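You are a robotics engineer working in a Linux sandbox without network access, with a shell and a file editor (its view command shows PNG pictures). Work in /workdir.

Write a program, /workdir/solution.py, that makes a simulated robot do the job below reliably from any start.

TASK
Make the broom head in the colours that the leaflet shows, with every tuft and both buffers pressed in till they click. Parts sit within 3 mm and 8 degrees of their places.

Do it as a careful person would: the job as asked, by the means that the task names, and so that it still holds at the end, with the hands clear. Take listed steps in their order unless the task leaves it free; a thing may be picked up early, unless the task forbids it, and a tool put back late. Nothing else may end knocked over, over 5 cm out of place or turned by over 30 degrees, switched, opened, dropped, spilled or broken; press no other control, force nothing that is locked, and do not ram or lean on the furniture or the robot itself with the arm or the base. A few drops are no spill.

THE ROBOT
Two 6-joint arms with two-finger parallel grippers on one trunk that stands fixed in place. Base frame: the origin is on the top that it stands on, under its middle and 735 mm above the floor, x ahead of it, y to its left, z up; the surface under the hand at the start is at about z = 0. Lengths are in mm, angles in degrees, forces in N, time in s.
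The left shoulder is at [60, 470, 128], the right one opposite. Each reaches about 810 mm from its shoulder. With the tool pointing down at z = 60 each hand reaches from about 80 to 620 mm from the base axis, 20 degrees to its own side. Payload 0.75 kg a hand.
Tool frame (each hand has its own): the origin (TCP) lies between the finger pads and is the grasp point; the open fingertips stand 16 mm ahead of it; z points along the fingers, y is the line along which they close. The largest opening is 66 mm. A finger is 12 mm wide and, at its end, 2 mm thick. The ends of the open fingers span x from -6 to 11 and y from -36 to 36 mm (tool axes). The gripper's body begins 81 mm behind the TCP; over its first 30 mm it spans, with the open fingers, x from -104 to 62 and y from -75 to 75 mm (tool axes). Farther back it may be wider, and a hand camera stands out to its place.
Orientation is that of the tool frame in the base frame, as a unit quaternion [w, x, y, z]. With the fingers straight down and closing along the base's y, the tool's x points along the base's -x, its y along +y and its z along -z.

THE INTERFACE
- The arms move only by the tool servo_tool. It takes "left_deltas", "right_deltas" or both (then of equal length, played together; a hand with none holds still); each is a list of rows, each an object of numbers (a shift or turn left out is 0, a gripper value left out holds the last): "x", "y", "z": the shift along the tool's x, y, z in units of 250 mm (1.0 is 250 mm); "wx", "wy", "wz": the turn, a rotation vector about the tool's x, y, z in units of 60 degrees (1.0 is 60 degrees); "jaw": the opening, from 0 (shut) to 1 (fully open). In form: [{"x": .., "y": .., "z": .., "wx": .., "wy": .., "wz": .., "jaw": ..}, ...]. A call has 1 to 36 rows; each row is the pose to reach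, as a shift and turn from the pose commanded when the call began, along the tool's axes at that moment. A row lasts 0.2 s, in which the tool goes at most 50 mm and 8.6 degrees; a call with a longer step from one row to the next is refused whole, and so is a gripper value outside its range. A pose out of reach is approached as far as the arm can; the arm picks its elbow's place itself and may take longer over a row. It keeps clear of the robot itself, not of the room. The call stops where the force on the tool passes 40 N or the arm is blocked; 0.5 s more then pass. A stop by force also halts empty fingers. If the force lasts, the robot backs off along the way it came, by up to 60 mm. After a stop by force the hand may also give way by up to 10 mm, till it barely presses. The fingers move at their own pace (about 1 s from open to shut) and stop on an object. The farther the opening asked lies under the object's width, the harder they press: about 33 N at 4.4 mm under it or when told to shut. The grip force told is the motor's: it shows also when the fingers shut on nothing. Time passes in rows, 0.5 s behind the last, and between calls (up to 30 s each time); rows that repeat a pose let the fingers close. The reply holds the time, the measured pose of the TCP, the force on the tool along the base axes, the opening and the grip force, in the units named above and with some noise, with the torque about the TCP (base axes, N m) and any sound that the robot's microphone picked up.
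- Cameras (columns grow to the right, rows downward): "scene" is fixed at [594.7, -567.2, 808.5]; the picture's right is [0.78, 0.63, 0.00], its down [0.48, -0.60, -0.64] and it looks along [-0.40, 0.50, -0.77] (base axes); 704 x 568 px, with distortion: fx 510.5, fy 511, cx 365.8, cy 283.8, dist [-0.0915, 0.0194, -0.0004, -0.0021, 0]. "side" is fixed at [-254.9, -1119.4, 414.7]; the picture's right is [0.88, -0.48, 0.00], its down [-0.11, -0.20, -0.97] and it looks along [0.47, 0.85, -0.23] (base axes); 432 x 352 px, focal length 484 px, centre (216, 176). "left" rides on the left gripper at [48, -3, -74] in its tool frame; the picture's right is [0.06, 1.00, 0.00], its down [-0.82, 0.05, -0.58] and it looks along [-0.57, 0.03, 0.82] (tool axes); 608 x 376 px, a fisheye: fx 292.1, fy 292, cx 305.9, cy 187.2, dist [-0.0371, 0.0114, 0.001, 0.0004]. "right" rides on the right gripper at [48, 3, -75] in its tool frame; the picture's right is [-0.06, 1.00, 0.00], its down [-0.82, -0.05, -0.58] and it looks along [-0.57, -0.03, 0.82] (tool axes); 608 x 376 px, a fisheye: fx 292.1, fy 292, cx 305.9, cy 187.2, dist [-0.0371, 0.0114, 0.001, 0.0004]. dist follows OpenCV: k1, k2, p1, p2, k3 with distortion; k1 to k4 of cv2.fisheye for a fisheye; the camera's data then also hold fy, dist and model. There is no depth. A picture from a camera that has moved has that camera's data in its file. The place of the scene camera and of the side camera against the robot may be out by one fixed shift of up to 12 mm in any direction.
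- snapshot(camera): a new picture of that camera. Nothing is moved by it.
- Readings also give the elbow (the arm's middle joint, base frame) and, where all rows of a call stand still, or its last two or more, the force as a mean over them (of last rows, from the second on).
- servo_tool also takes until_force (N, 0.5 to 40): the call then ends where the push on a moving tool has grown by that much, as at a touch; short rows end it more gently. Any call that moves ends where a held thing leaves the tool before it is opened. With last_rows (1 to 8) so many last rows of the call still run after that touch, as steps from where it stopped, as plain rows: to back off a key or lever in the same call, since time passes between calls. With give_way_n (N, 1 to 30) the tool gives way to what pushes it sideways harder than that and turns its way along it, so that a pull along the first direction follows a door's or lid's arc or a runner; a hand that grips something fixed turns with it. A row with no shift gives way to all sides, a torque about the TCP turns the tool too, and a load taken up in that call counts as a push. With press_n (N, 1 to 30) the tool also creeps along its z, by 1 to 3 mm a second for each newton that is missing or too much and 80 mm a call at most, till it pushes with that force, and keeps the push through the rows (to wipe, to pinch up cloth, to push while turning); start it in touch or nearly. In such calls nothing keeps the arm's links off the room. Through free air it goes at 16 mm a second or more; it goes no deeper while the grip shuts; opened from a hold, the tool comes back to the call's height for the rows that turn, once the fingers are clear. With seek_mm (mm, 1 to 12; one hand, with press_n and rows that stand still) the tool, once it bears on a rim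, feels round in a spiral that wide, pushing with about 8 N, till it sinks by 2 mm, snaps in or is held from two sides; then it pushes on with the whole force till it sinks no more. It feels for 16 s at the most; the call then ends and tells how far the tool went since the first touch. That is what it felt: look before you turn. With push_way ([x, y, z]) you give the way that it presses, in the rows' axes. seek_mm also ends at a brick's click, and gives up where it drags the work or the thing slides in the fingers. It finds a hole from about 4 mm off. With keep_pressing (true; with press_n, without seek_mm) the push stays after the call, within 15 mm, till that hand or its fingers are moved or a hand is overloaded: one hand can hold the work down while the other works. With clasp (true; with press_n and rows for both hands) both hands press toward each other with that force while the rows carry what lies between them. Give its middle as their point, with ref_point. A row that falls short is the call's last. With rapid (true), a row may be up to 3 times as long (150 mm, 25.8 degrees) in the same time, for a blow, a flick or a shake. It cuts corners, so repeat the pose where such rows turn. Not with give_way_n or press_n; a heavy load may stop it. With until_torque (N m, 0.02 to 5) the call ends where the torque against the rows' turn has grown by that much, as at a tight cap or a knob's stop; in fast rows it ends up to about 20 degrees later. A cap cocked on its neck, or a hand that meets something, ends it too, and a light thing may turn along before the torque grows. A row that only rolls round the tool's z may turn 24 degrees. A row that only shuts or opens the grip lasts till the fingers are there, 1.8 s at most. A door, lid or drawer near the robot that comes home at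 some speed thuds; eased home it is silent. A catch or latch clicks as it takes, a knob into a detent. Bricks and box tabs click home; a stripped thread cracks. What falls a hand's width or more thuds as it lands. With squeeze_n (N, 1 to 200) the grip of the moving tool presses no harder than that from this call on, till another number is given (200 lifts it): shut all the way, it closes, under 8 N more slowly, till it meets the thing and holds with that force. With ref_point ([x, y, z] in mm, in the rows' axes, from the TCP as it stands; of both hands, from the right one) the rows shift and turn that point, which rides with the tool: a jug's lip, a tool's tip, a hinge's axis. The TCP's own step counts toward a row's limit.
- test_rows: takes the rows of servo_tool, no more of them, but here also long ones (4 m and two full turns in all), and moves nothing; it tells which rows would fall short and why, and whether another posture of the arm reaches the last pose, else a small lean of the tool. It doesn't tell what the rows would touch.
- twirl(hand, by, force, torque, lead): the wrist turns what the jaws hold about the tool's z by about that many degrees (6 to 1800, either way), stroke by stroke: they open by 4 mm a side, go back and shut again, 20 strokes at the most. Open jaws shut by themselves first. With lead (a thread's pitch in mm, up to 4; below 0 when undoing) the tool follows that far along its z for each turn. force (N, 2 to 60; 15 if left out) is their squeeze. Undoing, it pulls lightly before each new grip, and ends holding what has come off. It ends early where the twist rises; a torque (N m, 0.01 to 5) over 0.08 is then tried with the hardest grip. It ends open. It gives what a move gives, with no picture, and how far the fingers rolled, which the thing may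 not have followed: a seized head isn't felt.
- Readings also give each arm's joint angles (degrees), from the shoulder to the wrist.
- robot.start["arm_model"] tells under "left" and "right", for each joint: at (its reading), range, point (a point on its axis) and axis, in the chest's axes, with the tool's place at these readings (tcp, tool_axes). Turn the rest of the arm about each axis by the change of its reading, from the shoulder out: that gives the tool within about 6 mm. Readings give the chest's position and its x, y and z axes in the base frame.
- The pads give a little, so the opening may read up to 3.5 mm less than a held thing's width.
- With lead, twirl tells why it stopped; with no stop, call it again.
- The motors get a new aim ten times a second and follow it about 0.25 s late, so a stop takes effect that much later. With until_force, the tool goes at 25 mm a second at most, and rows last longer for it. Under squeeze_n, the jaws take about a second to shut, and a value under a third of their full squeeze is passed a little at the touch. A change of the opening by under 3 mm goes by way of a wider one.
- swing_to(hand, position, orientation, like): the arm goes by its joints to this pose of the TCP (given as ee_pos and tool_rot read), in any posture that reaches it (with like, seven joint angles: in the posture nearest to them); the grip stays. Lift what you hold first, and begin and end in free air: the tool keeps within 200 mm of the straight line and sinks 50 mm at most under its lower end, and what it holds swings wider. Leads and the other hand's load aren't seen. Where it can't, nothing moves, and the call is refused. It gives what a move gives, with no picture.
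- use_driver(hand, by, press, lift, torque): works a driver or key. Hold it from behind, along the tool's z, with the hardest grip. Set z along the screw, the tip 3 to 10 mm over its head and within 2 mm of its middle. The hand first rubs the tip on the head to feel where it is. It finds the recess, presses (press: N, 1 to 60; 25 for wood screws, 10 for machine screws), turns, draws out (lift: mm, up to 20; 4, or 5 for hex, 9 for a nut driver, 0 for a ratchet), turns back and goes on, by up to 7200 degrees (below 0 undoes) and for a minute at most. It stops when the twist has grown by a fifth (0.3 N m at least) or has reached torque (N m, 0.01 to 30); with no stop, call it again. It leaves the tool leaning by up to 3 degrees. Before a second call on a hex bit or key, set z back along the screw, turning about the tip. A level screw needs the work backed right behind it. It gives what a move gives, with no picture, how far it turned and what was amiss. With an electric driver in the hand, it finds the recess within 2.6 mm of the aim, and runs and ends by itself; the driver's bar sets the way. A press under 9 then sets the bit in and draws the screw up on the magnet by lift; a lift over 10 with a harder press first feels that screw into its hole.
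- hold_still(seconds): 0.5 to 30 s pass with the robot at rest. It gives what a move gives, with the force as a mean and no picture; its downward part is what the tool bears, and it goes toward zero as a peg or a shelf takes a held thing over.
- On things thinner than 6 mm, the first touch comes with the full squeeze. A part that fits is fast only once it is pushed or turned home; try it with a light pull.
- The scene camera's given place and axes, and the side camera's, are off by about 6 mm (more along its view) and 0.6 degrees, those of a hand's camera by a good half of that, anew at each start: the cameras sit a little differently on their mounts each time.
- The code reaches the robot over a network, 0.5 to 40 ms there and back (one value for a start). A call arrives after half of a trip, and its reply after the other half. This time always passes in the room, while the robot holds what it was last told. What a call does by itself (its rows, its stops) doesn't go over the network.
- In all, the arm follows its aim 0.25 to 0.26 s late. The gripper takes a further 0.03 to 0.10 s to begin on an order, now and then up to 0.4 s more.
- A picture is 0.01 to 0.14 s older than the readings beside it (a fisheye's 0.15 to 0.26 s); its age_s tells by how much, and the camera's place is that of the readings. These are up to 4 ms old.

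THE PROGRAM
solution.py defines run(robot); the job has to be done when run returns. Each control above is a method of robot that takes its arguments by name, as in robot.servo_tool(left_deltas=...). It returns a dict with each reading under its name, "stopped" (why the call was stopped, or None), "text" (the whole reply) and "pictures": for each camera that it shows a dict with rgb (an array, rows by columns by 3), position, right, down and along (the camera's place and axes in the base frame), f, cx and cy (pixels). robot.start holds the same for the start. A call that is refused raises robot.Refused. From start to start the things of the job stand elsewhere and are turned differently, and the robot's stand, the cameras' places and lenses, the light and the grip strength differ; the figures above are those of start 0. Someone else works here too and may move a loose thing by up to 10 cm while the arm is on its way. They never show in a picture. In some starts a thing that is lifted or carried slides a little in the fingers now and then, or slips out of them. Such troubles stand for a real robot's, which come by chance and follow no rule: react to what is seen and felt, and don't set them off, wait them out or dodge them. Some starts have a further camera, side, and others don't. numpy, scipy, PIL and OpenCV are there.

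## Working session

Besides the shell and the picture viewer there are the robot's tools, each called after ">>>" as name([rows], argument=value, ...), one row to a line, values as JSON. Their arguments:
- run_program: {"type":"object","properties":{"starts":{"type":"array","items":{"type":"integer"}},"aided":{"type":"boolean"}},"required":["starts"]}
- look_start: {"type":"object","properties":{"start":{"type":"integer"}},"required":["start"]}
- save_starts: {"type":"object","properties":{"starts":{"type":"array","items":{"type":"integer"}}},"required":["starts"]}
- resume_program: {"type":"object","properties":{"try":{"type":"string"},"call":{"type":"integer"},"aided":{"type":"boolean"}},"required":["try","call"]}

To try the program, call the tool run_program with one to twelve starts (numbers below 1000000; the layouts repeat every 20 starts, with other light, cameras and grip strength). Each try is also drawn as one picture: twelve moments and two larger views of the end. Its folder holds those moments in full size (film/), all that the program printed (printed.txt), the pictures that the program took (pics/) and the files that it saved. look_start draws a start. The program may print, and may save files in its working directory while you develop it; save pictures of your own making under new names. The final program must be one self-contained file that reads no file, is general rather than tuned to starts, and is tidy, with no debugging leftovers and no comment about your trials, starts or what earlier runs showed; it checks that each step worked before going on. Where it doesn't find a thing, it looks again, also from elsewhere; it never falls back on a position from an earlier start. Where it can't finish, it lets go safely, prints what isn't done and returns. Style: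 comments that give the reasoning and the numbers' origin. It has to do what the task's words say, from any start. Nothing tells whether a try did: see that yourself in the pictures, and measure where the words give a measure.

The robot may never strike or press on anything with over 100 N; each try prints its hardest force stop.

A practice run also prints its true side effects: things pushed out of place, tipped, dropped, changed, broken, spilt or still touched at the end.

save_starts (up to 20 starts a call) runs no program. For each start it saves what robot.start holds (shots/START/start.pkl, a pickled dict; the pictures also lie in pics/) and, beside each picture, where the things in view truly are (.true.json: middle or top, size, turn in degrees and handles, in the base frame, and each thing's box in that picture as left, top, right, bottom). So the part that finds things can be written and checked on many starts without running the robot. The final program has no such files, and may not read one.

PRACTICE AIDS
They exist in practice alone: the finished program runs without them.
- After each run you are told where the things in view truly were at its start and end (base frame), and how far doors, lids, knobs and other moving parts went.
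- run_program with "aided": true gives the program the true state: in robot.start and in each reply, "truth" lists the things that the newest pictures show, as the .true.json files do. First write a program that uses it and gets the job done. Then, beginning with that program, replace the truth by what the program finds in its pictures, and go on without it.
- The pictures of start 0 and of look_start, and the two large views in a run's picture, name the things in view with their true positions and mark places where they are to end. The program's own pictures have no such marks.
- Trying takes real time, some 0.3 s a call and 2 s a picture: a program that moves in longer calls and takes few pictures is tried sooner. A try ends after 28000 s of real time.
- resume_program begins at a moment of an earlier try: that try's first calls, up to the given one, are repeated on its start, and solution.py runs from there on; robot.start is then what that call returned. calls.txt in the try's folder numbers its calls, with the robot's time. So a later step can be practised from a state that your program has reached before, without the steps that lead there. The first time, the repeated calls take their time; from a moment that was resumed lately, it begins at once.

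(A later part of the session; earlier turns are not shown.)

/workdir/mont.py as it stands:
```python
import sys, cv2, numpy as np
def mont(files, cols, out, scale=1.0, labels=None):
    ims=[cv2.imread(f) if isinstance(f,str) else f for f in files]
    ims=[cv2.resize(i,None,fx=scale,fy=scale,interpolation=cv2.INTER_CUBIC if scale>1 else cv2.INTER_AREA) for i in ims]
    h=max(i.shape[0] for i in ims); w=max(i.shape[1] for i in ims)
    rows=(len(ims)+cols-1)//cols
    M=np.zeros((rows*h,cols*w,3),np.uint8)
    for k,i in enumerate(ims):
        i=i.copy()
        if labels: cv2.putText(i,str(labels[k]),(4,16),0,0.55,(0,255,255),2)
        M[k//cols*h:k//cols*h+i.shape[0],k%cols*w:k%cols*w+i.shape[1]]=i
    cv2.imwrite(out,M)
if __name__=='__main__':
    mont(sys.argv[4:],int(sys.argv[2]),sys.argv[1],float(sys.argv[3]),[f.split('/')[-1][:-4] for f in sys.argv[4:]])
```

>>> run_program(starts=[99,100,101,102,103,105,108,111,114,116,117,131], aided=false)

```text
start 99: the program ran to its end; ended at 901 s after 680 calls; force stops 0; side effects: none; picture: runs/035_start99/film.png
truly, at the start (base frame, mm): cream tuft middle [391.0, 396.0, 52.0], turned -22.0 degrees; cream tuft middle [245.0, 349.0, 52.0], turned 91.0 degrees; cream tuft middle [455.0, -244.0, 52.0], turned 125.0 degrees; cream tuft middle [386.0, 456.0, 52.0], turned 121.0 degrees; cream tuft middle [288.0, 441.0, 52.0], turned -82.0 degrees; cream tuft middle [241.0, 276.0, 52.0], turned -3.0 degrees; golden tuft middle [289.0, -304.0, 52.0], turned 61.0 degrees; golden tuft middle [302.0, 5.0, 52.0], turned -92.0 degrees; golden tuft middle [354.0, -7.0, 52.0], turned 25.0 degrees; golden tuft middle [434.0, 127.0, 52.0], turned 38.0 degrees; dark brown tuft middle [401.0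, 299.0, 52.0], turned 85.0 degrees; dark brown tuft middle [415.0, -292.0, 52.0], turned -61.0 degrees; dark brown tuft middle [244.0, -217.0, 52.0], turned 146.0 degrees; dark brown tuft middle [454.0, 396.0, 52.0], turned -97.0 degrees; rubber buffer middle [431.0, 54.0, 20.0], turned 177.0 degrees; rubber buffer middle [420.0, -102.0, 20.0], turned 75.0 degrees
truly, at the end (base frame, mm): cream tuft middle [230.0, 26.0, 62.0], turned -170.0 degrees; cream tuft middle [230.0, 66.0, 62.0], turned 106.0 degrees; cream tuft middle [188.0, 25.0, 62.0], turned 65.0 degrees; cream tuft middle [230.0, 106.0, 62.0], turned 61.0 degrees; cream tuft middle [188.0, 105.0, 62.0], turned -144.0 degrees; cream tuft middle [188.0, 65.0, 62.0], turned -108.0 degrees; golden tuft middle [230.0, -14.0, 62.0], turned 61.0 degrees; golden tuft middle [188.0, -15.0, 62.0], turned -140.0 degrees; golden tuft middle [230.0, 146.0, 62.0], turned -50.0 degrees; golden tuft middle [188.0, 145.0, 62.0], turned 27.0 degrees; dark brown tuft middle [188.0, 185.0, 62.0], turned -20.0 degrees; dark brown tuft middle [230.0, -54.0, 62.0], turned -48.0 degrees; dark brown tuft middle [188.0, -55.0, 62.0], turned 86.0 degrees; dark brown tuft middle [230.0, 186.0, 62.0], turned 142.0 degrees; rubber buffer middle [209.0, 229.0, 30.0], turned 176.0 degrees; rubber buffer middle [209.0, -97.0, 30.0], turned 73.0 degrees
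Done: all tufts and both buffers clicked home.

start 100: the program ran to its end; ended at 867 s after 663 calls; force stops 0; side effects: none; picture: runs/035_start100/film.png
truly, at the start (base frame, mm): cream tuft middle [442.0, 222.0, 52.0], turned -105.0 degrees; cream tuft middle [431.0, 50.0, 52.0], turned -146.0 degrees; cream tuft middle [492.0, -181.0, 52.0], turned 169.0 degrees; cream tuft middle [389.0, 356.0, 52.0], turned -37.0 degrees; cream tuft middle [277.0, 340.0, 52.0], turned -142.0 degrees; cream tuft middle [489.0, 203.0, 52.0], turned -110.0 degrees; golden tuft middle [475.0, -134.0, 52.0], turned 113.0 degrees; golden tuft middle [426.0, -136.0, 52.0], turned 140.0 degrees; golden tuft middle [291.0, -349.0, 52.0], turned -60.0 degrees; golden tuft middle [508.0, -299.0, 52.0], turned -86.0 degrees; dark brown tuft middle [419.0, 3.0, 52.0], turned 23.0 degrees; dark brown tuft middle [422.0, -411.0, 52.0], turned 90.0 degrees; dark brown tuft middle [336.0, -424.0, 52.0], turned -122.0 degrees; dark brown tuft middle [322.0, 185.0, 52.0], turned -77.0 degrees; rubber buffer middle [288.0, 245.0, 20.0], turned -88.0 degrees; rubber buffer middle [316.0, -281.0, 20.0], turned 147.0 degrees
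truly, at the end (base frame, mm): cream tuft middle [239.0, -75.0, 62.0], turned 179.0 degrees; cream tuft middle [238.0, -35.0, 62.0], turned -162.0 degrees; cream tuft middle [281.0, -75.0, 62.0], turned 168.0 degrees; cream tuft middle [280.0, 5.0, 62.0], turned -160.0 degrees; cream tuft middle [238.0, 5.0, 62.0], turned -174.0 degrees; cream tuft middle [280.0, -35.0, 62.0], turned -171.0 degrees; golden tuft middle [238.0, 45.0, 62.0], turned 158.0 degrees; golden tuft middle [239.0, -115.0, 62.0], turned -144.0 degrees; golden tuft middle [281.0, -115.0, 62.0], turned -61.0 degrees; golden tuft middle [280.0, 45.0, 62.0], turned -10.0 degrees; dark brown tuft middle [239.0, -155.0, 62.0], turned 6.0 degrees; dark brown tuft middle [238.0, 85.0, 62.0], turned -149.0 degrees; dark brown tuft middle [281.0, -155.0, 62.0], turned 14.0 degrees; dark brown tuft middle [280.0, 85.0, 62.0], turned -124.0 degrees; rubber buffer middle [259.0, 128.0, 30.0], turned -75.0 degrees; rubber buffer middle [260.0, -198.0, 30.0], turned -110.0 degrees
Done: all tufts and both buffers clicked home.

start 101: the program ran to its end; ended at 842 s after 666 calls; force stops 0; side effects: none; picture: runs/035_start101/film.png
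truly, at the start (base frame, mm): cream tuft middle [458.0, 313.0, 52.0], turned -128.0 degrees; cream tuft middle [315.0, 377.0, 40.0], turned 142.0 degrees; cream tuft middle [458.0, -361.0, 52.0], turned -156.0 degrees; cream tuft middle [460.0, 185.0, 52.0], turned -76.0 degrees; cream tuft middle [349.0, 62.0, 52.0], turned -77.0 degrees; cream tuft middle [294.0, 173.0, 52.0], turned -118.0 degrees; golden tuft middle [333.0, -135.0, 52.0], turned 41.0 degrees; golden tuft middle [360.0, -399.0, 52.0], turned 33.0 degrees; golden tuft middle [279.0, -382.0, 52.0], turned -132.0 degrees; golden tuft middle [465.0, -254.0, 52.0], turned 70.0 degrees; dark brown tuft middle [307.0, 238.0, 52.0], turned 71.0 degrees; dark brown tuft middle [327.0, -196.0, 52.0], turned 62.0 degrees; dark brown tuft middle [465.0, -121.0, 52.0], turned 85.0 degrees; dark brown tuft middle [468.0, 258.0, 52.0], turned 156.0 degrees; rubber buffer middle [374.0, -25.0, 20.0], turned 46.0 degrees; rubber buffer middle [289.0, -270.0, 20.0], turned -107.0 degrees
truly, at the end (base frame, mm): cream tuft middle [238.0, 6.0, 62.0], turned -67.0 degrees; cream tuft middle [280.0, 6.0, 62.0], turned 157.0 degrees; cream tuft middle [280.0, -74.0, 62.0], turned -112.0 degrees; cream tuft middle [280.0, -34.0, 62.0], turned -154.0 degrees; cream tuft middle [238.0, -34.0, 62.0], turned -108.0 degrees; cream tuft middle [238.0, -74.0, 62.0], turned -57.0 degrees; golden tuft middle [280.0, 46.0, 62.0], turned 26.0 degrees; golden tuft middle [280.0, -114.0, 62.0], turned 63.0 degrees; golden tuft middle [238.0, 46.0, 62.0], turned -133.0 degrees; golden tuft middle [238.0, -114.0, 62.0], turned 130.0 degrees; dark brown tuft middle [238.0, 86.0, 62.0], turned 27.0 degrees; dark brown tuft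 middle [280.0, -154.0, 62.0], turned 151.0 degrees; dark brown tuft middle [238.0, -154.0, 62.0], turned 83.0 degrees; dark brown tuft middle [280.0, 86.0, 62.0], turned 80.0 degrees; rubber buffer middle [259.0, 129.0, 30.0], turned 46.0 degrees; rubber buffer middle [259.0, -197.0, 30.0], turned -123.0 degrees
Done: all tufts and both buffers clicked home.

start 102: the program ran to its end; ended at 1299 s after 932 calls; force stops 0; side effects: none; picture: runs/035_start102/film.png
truly, at the start (base frame, mm): cream tuft middle [315.0, 30.0, 52.0], turned -79.0 degrees; cream tuft middle [290.0, 110.0, 52.0], turned 170.0 degrees; cream tuft middle [408.0, -75.0, 52.0], turned 79.0 degrees; cream tuft middle [435.0, 35.0, 52.0], turned 156.0 degrees; cream tuft middle [454.0, 342.0, 52.0], turned 130.0 degrees; cream tuft middle [321.0, 452.0, 25.0], turned 166.0 degrees; golden tuft middle [416.0, -357.0, 52.0], turned -175.0 degrees; golden tuft middle [273.0, -348.0, 52.0], turned -45.0 degrees; golden tuft middle [506.0, -305.0, 10.0], turned -104.0 degrees; golden tuft middle [375.0, 78.0, 52.0], turned 131.0 degrees; dark brown tuft middle [430.0, 267.0, 52.0], turned 114.0 degrees; dark brown tuft middle [346.0, -71.0, 52.0], turned 156.0 degrees; dark brown tuft middle [411.0, -278.0, 52.0], turned 69.0 degrees; dark brown tuft middle [225.0, 237.0, 52.0], turned 134.0 degrees; rubber buffer middle [428.0, -199.0, 20.0], turned -149.0 degrees; rubber buffer middle [437.0, 94.0, 20.0], turned 83.0 degrees
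truly, at the end (base frame, mm): cream tuft middle [231.0, 15.0, 62.0], turned -110.0 degrees; cream tuft middle [189.0, 55.0, 62.0], turned -100.0 degrees; cream tuft middle [231.0, -25.0, 62.0], turned -177.0 degrees; cream tuft middle [189.0, -25.0, 62.0], turned -160.0 degrees; cream tuft middle [231.0, 55.0, 62.0], turned 69.0 degrees; cream tuft middle [189.0, 15.0, 62.0], turned -115.0 degrees; golden tuft middle [231.0, -65.0, 62.0], turned -146.0 degrees; golden tuft middle [188.0, 95.0, 62.0], turned -45.0 degrees; golden tuft middle [189.0, -65.0, 62.0], turned 151.0 degrees; golden tuft middle [230.0, 95.0, 62.0], turned 84.0 degrees; dark brown tuft middle [230.0, 135.0, 62.0], turned 83.0 degrees; dark brown tuft middle [189.0, -105.0, 62.0], turned -32.0 degrees; dark brown tuft middle [231.0, -105.0, 62.0], turned 164.0 degrees; dark brown tuft middle [188.0, 135.0, 62.0], turned 87.0 degrees; rubber buffer middle [210.0, -148.0, 30.0], turned -150.0 degrees; rubber buffer middle [209.0, 178.0, 30.0], turned 87.0 degrees
Trying again: the right arm was stopped in row 9 (right hand): the held thing left the tool; the commanded pose is now the measured one
Done: all tufts and both buffers clicked home.

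start 103: the program ran to its end; ended at 1032 s after 745 calls; force stops 0; side effects: none; picture: runs/035_start103/film.png
truly, at the start (base frame, mm): cream tuft middle [487.0, 211.0, 52.0], turned -67.0 degrees; cream tuft middle [484.0, 343.0, 52.0], turned -44.0 degrees; cream tuft middle [327.0, -199.0, 52.0], turned 157.0 degrees; cream tuft middle [471.0, 126.0, 52.0], turned -56.0 degrees; cream tuft middle [448.0, 414.0, 52.0], turned 27.0 degrees; cream tuft middle [309.0, 393.0, 52.0], turned -132.0 degrees; golden tuft middle [302.0, -382.0, 10.0], turned -2.0 degrees; golden tuft middle [416.0, -11.0, 52.0], turned 68.0 degrees; golden tuft middle [354.0, 34.0, 52.0], turned 53.0 degrees; golden tuft middle [475.0, -173.0, 52.0], turned 92.0 degrees; dark brown tuft middle [272.0, 268.0, 52.0], turned -97.0 degrees; dark brown tuft middle [415.0, 80.0, 52.0], turned -34.0 degrees; dark brown tuft middle [489.0, -104.0, 52.0], turned -31.0 degrees; dark brown tuft middle [259.0, 400.0, 52.0], turned -53.0 degrees; rubber buffer middle [414.0, 154.0, 20.0], turned -115.0 degrees; rubber buffer middle [273.0, -189.0, 20.0], turned -20.0 degrees
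truly, at the end (base frame, mm): cream tuft middle [281.0, 65.0, 62.0], turned -160.0 degrees; cream tuft middle [281.0, 25.0, 62.0], turned -104.0 degrees; cream tuft middle [239.0, 24.0, 62.0], turned 170.0 degrees; cream tuft middle [239.0, 64.0, 62.0], turned -102.0 degrees; cream tuft middle [281.0, 105.0, 62.0], turned -95.0 degrees; cream tuft middle [239.0, 104.0, 62.0], turned -118.0 degrees; golden tuft middle [239.0, -16.0, 62.0], turned 150.0 degrees; golden tuft middle [281.0, 145.0, 62.0], turned 38.0 degrees; golden tuft middle [239.0, 144.0, 62.0], turned 40.0 degrees; golden tuft middle [281.0, -15.0, 62.0], turned 164.0 degrees; dark brown tuft middle [239.0, -56.0, 62.0], turned 164.0 degrees; dark brown tuft middle [239.0, 184.0, 62.0], turned -79.0 degrees; dark brown tuft middle [281.0, -55.0, 62.0], turned 89.0 degrees; dark brown tuft middle [281.0, 185.0, 62.0], turned 163.0 degrees; rubber buffer middle [260.0, 228.0, 30.0], turned -131.0 degrees; rubber buffer middle [260.0, -98.0, 30.0], turned -53.0 degrees
Done: all tufts and both buffers clicked home.

start 105: the program ran to its end; ended at 880 s after 664 calls; force stops 0; side effects: none; picture: runs/035_start105/film.png
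truly, at the start (base frame, mm): cream tuft middle [443.0, -7.0, 52.0], turned -91.0 degrees; cream tuft middle [367.0, 428.0, 52.0], turned -38.0 degrees; cream tuft middle [487.0, 161.0, 52.0], turned 18.0 degrees; cream tuft middle [272.0, 387.0, 52.0], turned 135.0 degrees; cream tuft middle [339.0, 65.0, 52.0], turned -139.0 degrees; cream tuft middle [316.0, 472.0, 40.0], turned 95.0 degrees; golden tuft middle [477.0, -76.0, 52.0], turned -22.0 degrees; golden tuft middle [375.0, 1.0, 52.0], turned 37.0 degrees; golden tuft middle [281.0, -215.0, 52.0], turned 69.0 degrees; golden tuft middle [439.0, -314.0, 52.0], turned 46.0 degrees; dark brown tuft middle [313.0, 308.0, 52.0], turned -2.0 degrees; dark brown tuft middle [449.0, -188.0, 52.0], turned 36.0 degrees; dark brown tuft middle [268.0, -304.0, 52.0], turned -114.0 degrees; dark brown tuft middle [456.0, 224.0, 52.0], turned -31.0 degrees; rubber buffer middle [269.0, 275.0, 20.0], turned -85.0 degrees; rubber buffer middle [457.0, 41.0, 20.0], turned 89.0 degrees
truly, at the end (base frame, mm): cream tuft middle [281.0, 66.0, 62.0], turned -67.0 degrees; cream tuft middle [238.0, 105.0, 62.0], turned -83.0 degrees; cream tuft middle [239.0, 25.0, 62.0], turned 78.0 degrees; cream tuft middle [281.0, 26.0, 62.0], turned 120.0 degrees; cream tuft middle [239.0, 65.0, 62.0], turned 130.0 degrees; cream tuft middle [280.0, 106.0, 62.0], turned 51.0 degrees; golden tuft middle [238.0, 145.0, 62.0], turned 53.0 degrees; golden tuft middle [280.0, 146.0, 62.0], turned -38.0 degrees; golden tuft middle [239.0, -15.0, 62.0], turned 114.0 degrees; golden tuft middle [281.0, -14.0, 62.0], turned 165.0 degrees; dark brown tuft middle [280.0, 186.0, 62.0], turned -108.0 degrees; dark brown tuft middle [239.0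, -55.0, 62.0], turned 19.0 degrees; dark brown tuft middle [281.0, -54.0, 62.0], turned -10.0 degrees; dark brown tuft middle [238.0, 185.0, 62.0], turned -123.0 degrees; rubber buffer middle [259.0, 229.0, 30.0], turned -71.0 degrees; rubber buffer middle [260.0, -97.0, 30.0], turned 130.0 degrees
Done: all tufts and both buffers clicked home.

start 108: the program ran to its end; ended at 974 s after 732 calls; force stops 0; side effects: none; picture: runs/035_start108/film.png
truly, at the start (base frame, mm): cream tuft middle [236.0, 342.0, 52.0], turned -118.0 degrees; cream tuft middle [407.0, 346.0, 52.0], turned -173.0 degrees; cream tuft middle [299.0, -342.0, 40.0], turned -75.0 degrees; cream tuft middle [373.0, 73.0, 52.0], turned 160.0 degrees; cream tuft middle [218.0, 391.0, 52.0], turned -117.0 degrees; cream tuft middle [436.0, 287.0, 52.0], turned 21.0 degrees; golden tuft middle [436.0, -119.0, 52.0], turned -48.0 degrees; golden tuft middle [423.0, -178.0, 52.0], turned -134.0 degrees; golden tuft middle [256.0, -251.0, 52.0], turned 67.0 degrees; golden tuft middle [254.0, -305.0, 52.0], turned 2.0 degrees; dark brown tuft middle [506.0, 344.0, 10.0], turned -91.0 degrees; dark brown tuft middle [346.0, -43.0, 52.0], turned -23.0 degrees; dark brown tuft middle [207.0, -227.0, 52.0], turned -68.0 degrees; dark brown tuft middle [383.0, 157.0, 52.0], turned -65.0 degrees; rubber buffer middle [430.0, -19.0, 20.0], turned 77.0 degrees; rubber buffer middle [296.0, 42.0, 20.0], turned -119.0 degrees
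truly, at the end (base frame, mm): cream tuft middle [188.0, 25.0, 62.0], turned -14.0 degrees; cream tuft middle [188.0, 105.0, 62.0], turned -112.0 degrees; cream tuft middle [230.0, 25.0, 62.0], turned -91.0 degrees; cream tuft middle [188.0, 65.0, 62.0], turned 130.0 degrees; cream tuft middle [230.0, 105.0, 62.0], turned -132.0 degrees; cream tuft middle [230.0, 65.0, 62.0], turned -86.0 degrees; golden tuft middle [230.0, 145.0, 62.0], turned 42.0 degrees; golden tuft middle [188.0, 145.0, 62.0], turned -134.0 degrees; golden tuft middle [189.0, -15.0, 62.0], turned 5.0 degrees; golden tuft middle [231.0, -15.0, 62.0], turned -14.0 degrees; dark brown tuft middle [189.0, -55.0, 62.0], turned 120.0 degrees; dark brown tuft middle [230.0, 185.0, 62.0], turned -53.0 degrees; dark brown tuft middle [231.0, -55.0, 62.0], turned -98.0 degrees; dark brown tuft middle [188.0, 185.0, 62.0], turned -80.0 degrees; rubber buffer middle [210.0, -98.0, 30.0], turned 102.0 degrees; rubber buffer middle [209.0, 228.0, 30.0], turned -56.0 degrees
Done: all tufts and both buffers clicked home.

start 111: the program ran to its end; ended at 1036 s after 760 calls; force stops 0; side effects: none; picture: runs/035_start111/film.png
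truly, at the start (base frame, mm): cream tuft middle [331.0, -43.0, 52.0], turned -78.0 degrees; cream tuft middle [283.0, 235.0, 52.0], turned -170.0 degrees; cream tuft middle [343.0, -481.0, 10.0], turned 177.0 degrees; cream tuft middle [477.0, 304.0, 52.0], turned 84.0 degrees; cream tuft middle [446.0, 242.0, 52.0], turned 148.0 degrees; cream tuft middle [362.0, 362.0, 52.0], turned -2.0 degrees; golden tuft middle [453.0, -311.0, 52.0], turned -23.0 degrees; golden tuft middle [441.0, 53.0, 52.0], turned 66.0 degrees; golden tuft middle [439.0, 1.0, 52.0], turned -99.0 degrees; golden tuft middle [366.0, -111.0, 52.0], turned 22.0 degrees; dark brown tuft middle [478.0, 174.0, 52.0], turned -59.0 degrees; dark brown tuft middle [355.0, -235.0, 52.0], turned -2.0 degrees; dark brown tuft middle [484.0, -32.0, 52.0], turned 21.0 degrees; dark brown tuft middle [466.0, 109.0, 52.0], turned -148.0 degrees; rubber buffer middle [481.0, -146.0, 20.0], turned 22.0 degrees; rubber buffer middle [449.0, -82.0, 20.0], turned -176.0 degrees
truly, at the end (base frame, mm): cream tuft middle [280.0, -75.0, 62.0], turned -18.0 degrees; cream tuft middle [238.0, -35.0, 62.0], turned 99.0 degrees; cream tuft middle [280.0, -35.0, 62.0], turned -47.0 degrees; cream tuft middle [238.0, 5.0, 62.0], turned 143.0 degrees; cream tuft middle [238.0, -75.0, 62.0], turned 146.0 degrees; cream tuft middle [280.0, 5.0, 62.0], turned -124.0 degrees; golden tuft middle [280.0, -115.0, 62.0], turned 7.0 degrees; golden tuft middle [280.0, 45.0, 62.0], turned 67.0 degrees; golden tuft middle [238.0, 45.0, 62.0], turned -99.0 degrees; golden tuft middle [238.0, -115.0, 62.0], turned 35.0 degrees; dark brown tuft middle [280.0, 85.0, 62.0], turned -89.0 degrees; dark brown tuft middle [281.0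, -155.0, 62.0], turned 89.0 degrees; dark brown tuft middle [239.0, -155.0, 62.0], turned 21.0 degrees; dark brown tuft middle [238.0, 85.0, 62.0], turned -150.0 degrees; rubber buffer middle [260.0, -198.0, 30.0], turned 19.0 degrees; rubber buffer middle [259.0, 128.0, 30.0], turned -43.0 degrees
Done: all tufts and both buffers clicked home.

start 114: the program ran to its end; ended at 905 s after 701 calls; force stops 0; side effects: none; picture: runs/035_start114/film.png
truly, at the start (base frame, mm): cream tuft middle [330.0, 71.0, 52.0], turned -76.0 degrees; cream tuft middle [456.0, 285.0, 52.0], turned -85.0 degrees; cream tuft middle [459.0, -315.0, 52.0], turned -56.0 degrees; cream tuft middle [401.0, 448.0, 52.0], turned -60.0 degrees; cream tuft middle [456.0, 224.0, 52.0], turned -18.0 degrees; cream tuft middle [344.0, 476.0, 40.0], turned 80.0 degrees; golden tuft middle [341.0, -15.0, 52.0], turned -82.0 degrees; golden tuft middle [433.0, 169.0, 52.0], turned 173.0 degrees; golden tuft middle [289.0, -148.0, 52.0], turned 149.0 degrees; golden tuft middle [463.0, -161.0, 52.0], turned -102.0 degrees; dark brown tuft middle [406.0, 24.0, 52.0], turned 121.0 degrees; dark brown tuft middle [276.0, -219.0, 52.0], turned -97.0 degrees; dark brown tuft middle [308.0, -322.0, 52.0], turned 41.0 degrees; dark brown tuft middle [292.0, 277.0, 52.0], turned 50.0 degrees; rubber buffer middle [430.0, 87.0, 20.0], turned -153.0 degrees; rubber buffer middle [330.0, 142.0, 20.0], turned -98.0 degrees
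truly, at the end (base frame, mm): cream tuft middle [280.0, 65.0, 62.0], turned 58.0 degrees; cream tuft middle [238.0, 25.0, 62.0], turned -24.0 degrees; cream tuft middle [280.0, 25.0, 62.0], turned -57.0 degrees; cream tuft middle [238.0, 105.0, 62.0], turned -106.0 degrees; cream tuft middle [238.0, 65.0, 62.0], turned -41.0 degrees; cream tuft middle [280.0, 105.0, 62.0], turned 64.0 degrees; golden tuft middle [238.0, 145.0, 62.0], turned -158.0 degrees; golden tuft middle [280.0, 145.0, 62.0], turned 112.0 degrees; golden tuft middle [238.0, -15.0, 62.0], turned 88.0 degrees; golden tuft middle [280.0, -15.0, 62.0], turned -40.0 degrees; dark brown tuft middle [238.0, 185.0, 62.0], turned 137.0 degrees; dark brown tuft middle [238.0, -55.0, 62.0], turned -7.0 degrees; dark brown tuft middle [280.0, -55.0, 62.0], turned 40.0 degrees; dark brown tuft middle [280.0, 185.0, 62.0], turned 49.0 degrees; rubber buffer middle [259.0, -98.0, 30.0], turned -170.0 degrees; rubber buffer middle [259.0, 228.0, 30.0], turned -10.0 degrees
Done: all tufts and both buffers clicked home.

start 116: the program ran to its end; ended at 1812 s after 1358 calls; force stops 0; side effects: none; picture: runs/035_start116/film.png
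truly, at the start (base frame, mm): cream tuft middle [404.0, 281.0, 52.0], turned 103.0 degrees; cream tuft middle [387.0, 78.0, 52.0], turned 121.0 degrees; cream tuft middle [373.0, -376.0, 52.0], turned -75.0 degrees; cream tuft middle [369.0, 10.0, 52.0], turned -127.0 degrees; cream tuft middle [249.0, 398.0, 52.0], turned -146.0 degrees; cream tuft middle [352.0, 371.0, 52.0], turned 86.0 degrees; golden tuft middle [422.0, -312.0, 52.0], turned -2.0 degrees; golden tuft middle [417.0, -245.0, 52.0], turned -41.0 degrees; golden tuft middle [418.0, -137.0, 52.0], turned -73.0 degrees; golden tuft middle [335.0, -87.0, 52.0], turned 90.0 degrees; dark brown tuft middle [415.0, 328.0, 52.0], turned -148.0 degrees; dark brown tuft middle [319.0, -431.0, 10.0], turned 168.0 degrees; dark brown tuft middle [248.0, -204.0, 52.0], turned 23.0 degrees; dark brown tuft middle [437.0, 128.0, 52.0], turned 24.0 degrees; rubber buffer middle [252.0, 327.0, 20.0], turned 53.0 degrees; rubber buffer middle [243.0, 250.0, 20.0], turned 129.0 degrees
truly, at the end (base frame, mm): cream tuft middle [188.0, -25.0, 62.0], turned -168.0 degrees; cream tuft middle [230.0, 15.0, 62.0], turned 75.0 degrees; cream tuft middle [230.0, -25.0, 62.0], turned 75.0 degrees; cream tuft middle [188.0, 15.0, 62.0], turned -159.0 degrees; cream tuft middle [230.0, 55.0, 62.0], turned 34.0 degrees; cream tuft middle [188.0, 55.0, 62.0], turned 54.0 degrees; golden tuft middle [230.0, -65.0, 62.0], turned 13.0 degrees; golden tuft middle [230.0, 95.0, 62.0], turned -31.0 degrees; golden tuft middle [188.0, 95.0, 62.0], turned -44.0 degrees; golden tuft middle [188.0, -65.0, 62.0], turned 44.0 degrees; dark brown tuft middle [230.0, 135.0, 62.0], turned 91.0 degrees; dark brown tuft middle [188.0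, -105.0, 62.0], turned -30.0 degrees; dark brown tuft middle [230.0, -105.0, 62.0], turned 8.0 degrees; dark brown tuft middle [188.0, 135.0, 62.0], turned 53.0 degrees; rubber buffer middle [209.0, 178.0, 30.0], turned -127.0 degrees; rubber buffer middle [209.0, -148.0, 30.0], turned 159.0 degrees
Trying again: the right arm was stopped in row 9 (right hand): the held thing left the tool; the commanded pose is now the measured one
Trying again: the right arm was stopped in row 1 (right hand): the held thing left the tool; the commanded pose is now the measured one
Trying again: the fingers did not close on the buffer part
Trying again: the right arm was stopped in row 10 (right hand): the held thing left the tool; the commanded pose is now the measured one
Done: all tufts and both buffers clicked home.

start 117: the program ran to its end; ended at 2252 s after 1627 calls; force stops 1, the hardest at 40 N; side effects: broom stock tipped; broom tuft0 on the floor; broom tuft11 on the floor; broom buffer1 on the floor; picture: runs/035_start117/film.png
truly, at the start (base frame, mm): cream tuft middle [412.0, -139.0, 52.0], turned 31.0 degrees; cream tuft middle [370.0, 402.0, 27.0], turned -168.0 degrees; cream tuft middle [433.0, -52.0, 52.0], turned -178.0 degrees; cream tuft middle [250.0, 280.0, 52.0], turned -117.0 degrees; cream tuft middle [435.0, 312.0, 52.0], turned 65.0 degrees; cream tuft middle [293.0, 356.0, 52.0], turned -177.0 degrees; golden tuft middle [360.0, -49.0, 52.0], turned 97.0 degrees; golden tuft middle [361.0, 66.0, 52.0], turned -117.0 degrees; golden tuft middle [441.0, -297.0, 52.0], turned 152.0 degrees; golden tuft middle [430.0, 52.0, 52.0], turned -44.0 degrees; dark brown tuft middle [412.0, 217.0, 52.0], turned 13.0 degrees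; dark brown tuft middle [250.0, -241.0, 52.0], turned 122.0 degrees; dark brown tuft middle [413.0, -186.0, 52.0], turned -159.0 degrees; dark brown tuft middle [418.0, 151.0, 52.0], turned 146.0 degrees; rubber buffer middle [318.0, -124.0, 20.0], turned -161.0 degrees; rubber buffer middle [252.0, -296.0, 20.0], turned -96.0 degrees
truly, at the end (base frame, mm): cream tuft middle [550.0, -458.0, 10.0], turned 100.0 degrees; cream tuft middle [135.0, 17.0, 10.0], turned -48.0 degrees; cream tuft middle [235.0, -86.0, 47.0], turned 22.0 degrees; cream tuft middle [132.0, -260.0, 10.0], turned 154.0 degrees; cream tuft middle [422.0, -26.0, 10.0], turned 166.0 degrees; cream tuft middle [690.0, -2788.0, -725.0], turned -177.0 degrees; golden tuft middle [232.0, -130.0, 86.0], turned 60.0 degrees; golden tuft middle [662.0, -198.0, 10.0], turned -113.0 degrees; golden tuft middle [184.0, -148.0, 79.0], turned -18.0 degrees; golden tuft middle [86.0, 100.0, 45.0], turned 17.0 degrees; dark brown tuft middle [-3797.0, 655.0, -725.0], turned 15.0 degrees; dark brown tuft middle [120.0, -169.0, 10.0], turned 63.0 degrees; dark brown tuft middle [147.0, -110.0, 10.0], turned 128.0 degrees; dark brown tuft middle [355.0, -221.0, -27.0], turned -1.0 degrees; rubber buffer middle [107.0, 309.0, 41.0], turned 20.0 degrees; rubber buffer middle [-474.0, -1807.0, -718.0], turned -135.0 degrees
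Trying again: the buffer part is no longer where it was
Trying again: no buffer part is found that can be brought to a seat
Trying again: no buffer part is found that can be brought to a seat
Trying again: the left arm was stopped in row 7 (left hand): the force on the tool passed its limit at 40 N (the readings are from after the stop); the commanded pose is now the measured one
Trying again: no buffer part is found that can be brought to a seat
Trying again: no buffer part is found that can be brought to a seat
Trying again: no buffer part is found that can be brought to a seat
Trying again: no buffer part is found that can be brought to a seat
Trying again: no buffer part is found that can be brought to a seat
Stopped: no buffer part is found that can be brought to a seat
Not done: 1 buffer part(s) are not set.

start 131: the program ran to its end; ended at 1048 s after 788 calls; force stops 0; side effects: none; picture: runs/035_start131/film.png
truly, at the start (base frame, mm): cream tuft middle [331.0, -43.0, 52.0], turned -78.0 degrees; cream tuft middle [283.0, 235.0, 52.0], turned -170.0 degrees; cream tuft middle [343.0, -481.0, 10.0], turned 177.0 degrees; cream tuft middle [477.0, 304.0, 52.0], turned 84.0 degrees; cream tuft middle [446.0, 242.0, 52.0], turned 148.0 degrees; cream tuft middle [362.0, 362.0, 52.0], turned -2.0 degrees; golden tuft middle [453.0, -311.0, 52.0], turned -23.0 degrees; golden tuft middle [441.0, 53.0, 52.0], turned 66.0 degrees; golden tuft middle [439.0, 1.0, 52.0], turned -99.0 degrees; golden tuft middle [366.0, -111.0, 52.0], turned 22.0 degrees; dark brown tuft middle [478.0, 174.0, 52.0], turned -59.0 degrees; dark brown tuft middle [355.0, -235.0, 52.0], turned -2.0 degrees; dark brown tuft middle [484.0, -32.0,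 52.0], turned 21.0 degrees; dark brown tuft middle [466.0, 109.0, 52.0], turned -148.0 degrees; rubber buffer middle [481.0, -146.0, 20.0], turned 22.0 degrees; rubber buffer middle [449.0, -82.0, 20.0], turned -176.0 degrees
truly, at the end (base frame, mm): cream tuft middle [281.0, -75.0, 62.0], turned 27.0 degrees; cream tuft middle [238.0, -35.0, 62.0], turned 99.0 degrees; cream tuft middle [280.0, -35.0, 62.0], turned -48.0 degrees; cream tuft middle [238.0, 5.0, 62.0], turned 143.0 degrees; cream tuft middle [239.0, -75.0, 62.0], turned 146.0 degrees; cream tuft middle [280.0, 5.0, 62.0], turned -125.0 degrees; golden tuft middle [281.0, -115.0, 62.0], turned 7.0 degrees; golden tuft middle [280.0, 45.0, 62.0], turned 66.0 degrees; golden tuft middle [238.0, 45.0, 62.0], turned -100.0 degrees; golden tuft middle [239.0, -115.0, 62.0], turned -11.0 degrees; dark brown tuft middle [280.0, 85.0, 62.0], turned -89.0 degrees; dark brown tuft middle [281.0, -155.0, 62.0], turned 89.0 degrees; dark brown tuft middle [239.0, -155.0, 62.0], turned 20.0 degrees; dark brown tuft middle [238.0, 85.0, 62.0], turned 166.0 degrees; rubber buffer middle [260.0, -198.0, 30.0], turned 16.0 degrees; rubber buffer middle [259.0, 128.0, 30.0], turned -42.0 degrees
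Done: all tufts and both buffers clicked home.
```

View /workdir/runs/035_start117/film.png

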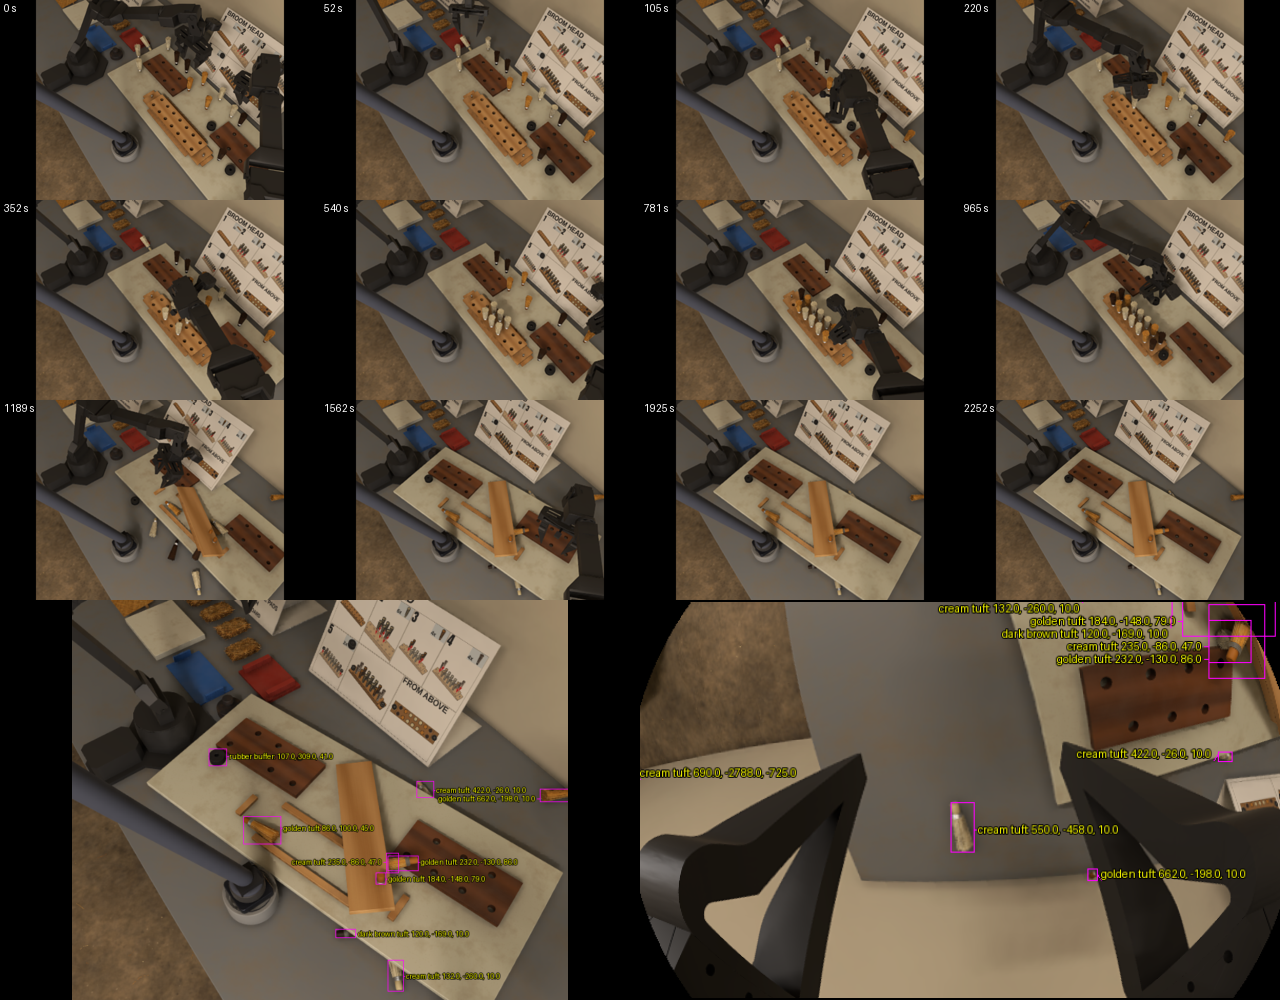

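```bash
cd /workdir; ls runs/035_start117/pics/*.png | sed 's/.*\///; s/.png//; s/_right/r/; s/_left/l/' | sort -n | tail -n +95 | head -150 | tr '\n' ' '; grep swing runs/035_start117/calls.txt | cut -d' ' -f1,2 | tr '\n' ';'; cat runs/035_start117/printed.txt
```

```text
720r 730r 749r 752r 762r 778l 781l 791l 809l 812l 817l 820l 823l 826l 829l 833l 836l 839l 842l 845l 848l 851l 854l 857l 863r 866r 870r 873r 876r 879r 882r 885r 888r 891r 894r 897r 900r 903r 908r 912r 915r 918r 921r 924r 927r 930r 933r 936r 939r 942r 945r 948r 955l 958l 961l 964l 967l 970l 973l 976l 979l 982l 985l 988l 991l 994l 1000l 1003l 1006l 1009l 1012l 1015l 1018l 1021l 1024l 1027l 1030l 1033l 1036l 1039l 1045r 1049r 1052r 1055r 1058r 1061r 1064r 1067r 1070r 1073r 1076r 1079r 1082r 1085r 1091l 1094l 1098l 1101l 1143l 1146l 1154l 1157l 1160l 1163l 1166l 1169l 1172l 1175l 1178l 1181l 1184l 1187l 1190l 1193l 1199r 1202r 1205r 1208r 1211r 1214r 1218r 1221r 1224r 1227r 1230r 1233r 1236r 1239r 1244r 1247r 1250r 1253r 1256r 1259r 1262r 1265r 1268r 1271r 1274r 1277r 1281r 1284r 1290l 1293l 1296l 1299l 1302l 1305l 1308l 1311l 1 1.9;2 3.3;65 85.0;128 199.4;223 318.7;292 414.3;370 514.0;422 578.0;489 658.1;523 698.6;558 743.0;595 788.5;631 834.2;723 951.4;761 995.6;806 1060.3;850 1119.4;895 1185.0;939 1246.7;984 1313.5;1029 1380.2;1090 1479.6;1135 1540.3;1179 1598.0;1224 1667.7;1268 1730.3;1313 1797.4;1357 1857.7;1402 1926.1;1446 1987.9;1491 2055.3;1535 2115.3;1580 2183.5;1624 2244.4;1627 2251.9;Trying again: the buffer part is no longer where it was
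Trying again: no buffer part is found that can be brought to a seat
Trying again: no buffer part is found that can be brought to a seat
Trying again: the left arm was stopped in row 7 (left hand): the force on the tool passed its limit at 40 N (the readings are from after the stop); the commanded pose is now the measured one
Trying again: no buffer part is found that can be brought to a seat
Trying again: no buffer part is found that can be brought to a seat
Trying again: no buffer part is found that can be brought to a seat
Trying again: no buffer part is found that can be brought to a seat
Trying again: no buffer part is found that can be brought to a seat
Stopped: no buffer part is found that can be brought to a seat
Not done: 1 buffer part(s) are not set.
```

```bash
cd /workdir && A=runs/035_start117/pics; python mont.py v/f1.png 4 0.6 $(for n in 749_right 752_right 762_right 778_left 781_left 791_left 809_left 812_left 817_left 820_left 823_left 826_left 829_left 833_left 836_left 839_left 842_left 845_left 848_left 851_left; do echo $A/$n.png; done); sed -n '720,770p' runs/035_start117/calls.txt | awk '{printf "%s:%s:%s ", $1, $2, substr($4,1,4)}'
```

```text
720:945.2:serv 721:949.7:serv 722:950.6:serv 723:951.4:swin 724:955.9:serv 725:956.9:hold 726:956.9:snap 727:958.5:serv 728:959.5:hold 729:959.5:snap 730:961.3:serv 731:963.8:serv 732:964.7:serv 733:965.6:serv 734:966.6:serv 735:967.9:serv 736:970.8:serv 737:971.8:hold 738:971.8:snap 739:974.1:serv 740:975.1:serv 741:976.0:serv 742:976.9:serv 743:977.8:serv 744:978.7:serv 745:979.6:serv 746:980.6:serv 747:981.6:serv 748:982.5:serv 749:983.4:serv 750:984.3:serv 751:985.2:serv 752:986.5:serv 753:988.1:serv 754:989.7:serv 755:990.7:hold 756:990.7:snap 757:992.3:serv 758:993.3:hold 759:993.3:snap 760:994.9:serv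 761:995.6:swin 762:1001.1:serv 763:1002.2:hold 764:1002.2:snap 765:1003.5:serv 766:1004.5:hold 767:1004.5:snap 768:1005.8:serv 769:1006.8:hold 770:1006.8:snap 
```

View /workdir/v/f1.png

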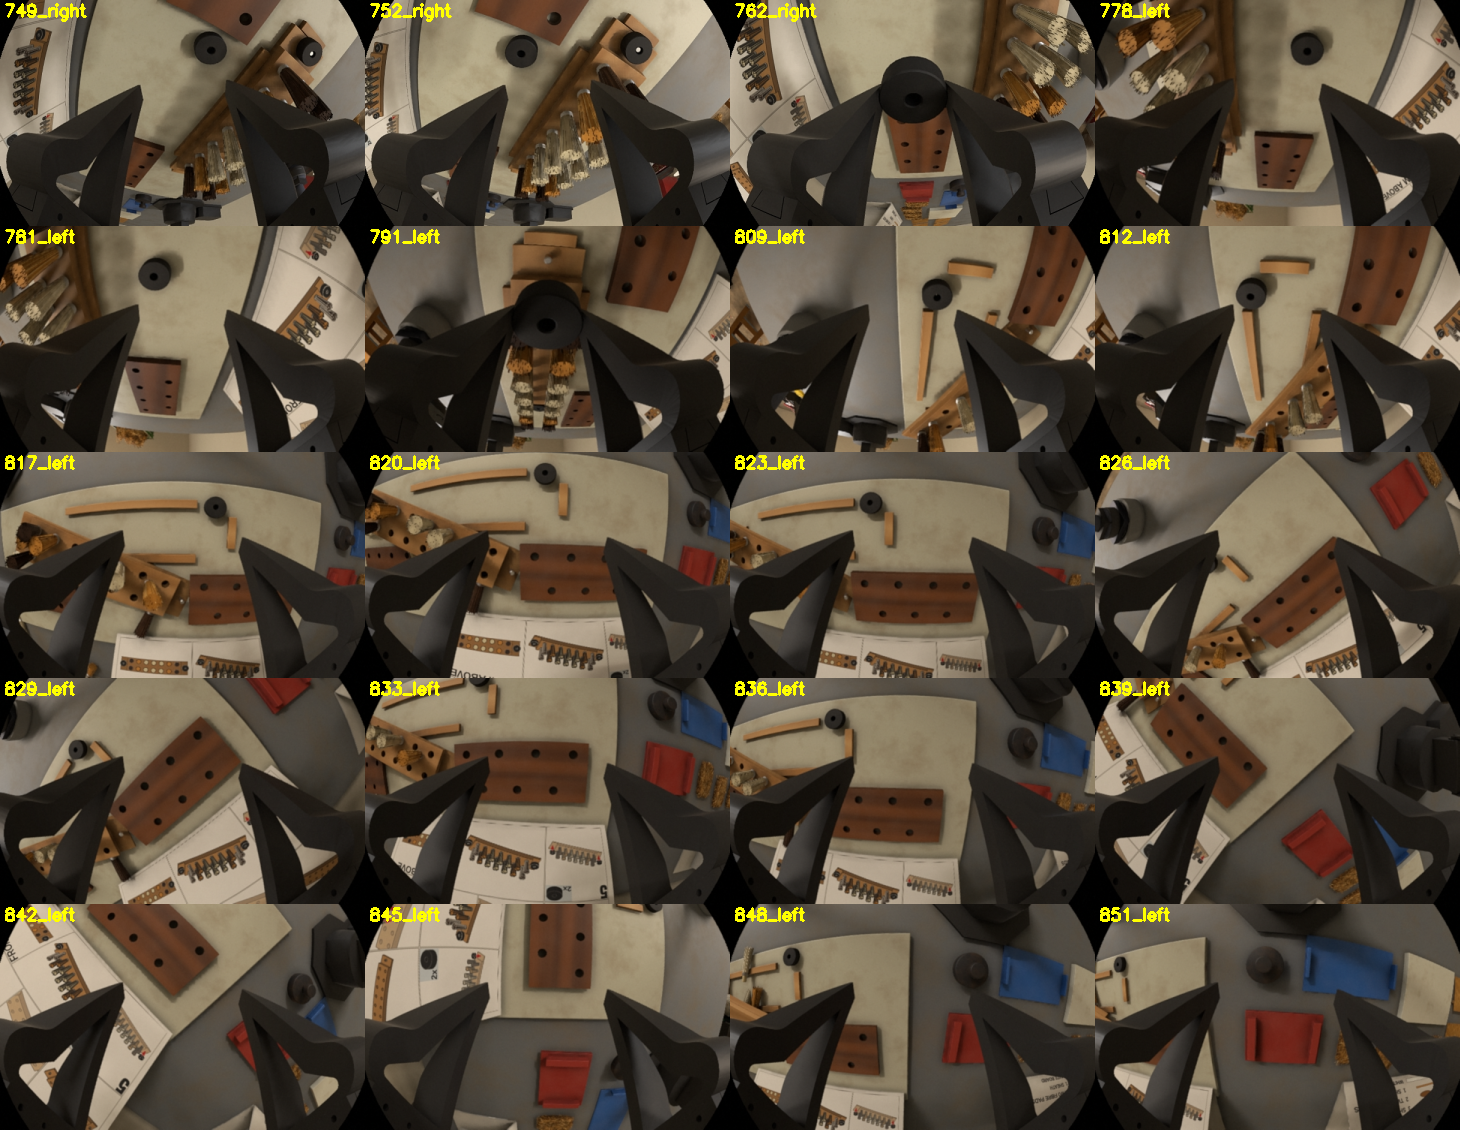

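>>> save_starts(starts=[117])

```text
shots/117: start.pkl, pics/000_scene.true.json, pics/000_right.true.json, pics/000_left.true.json, pics/000_side.true.json
```

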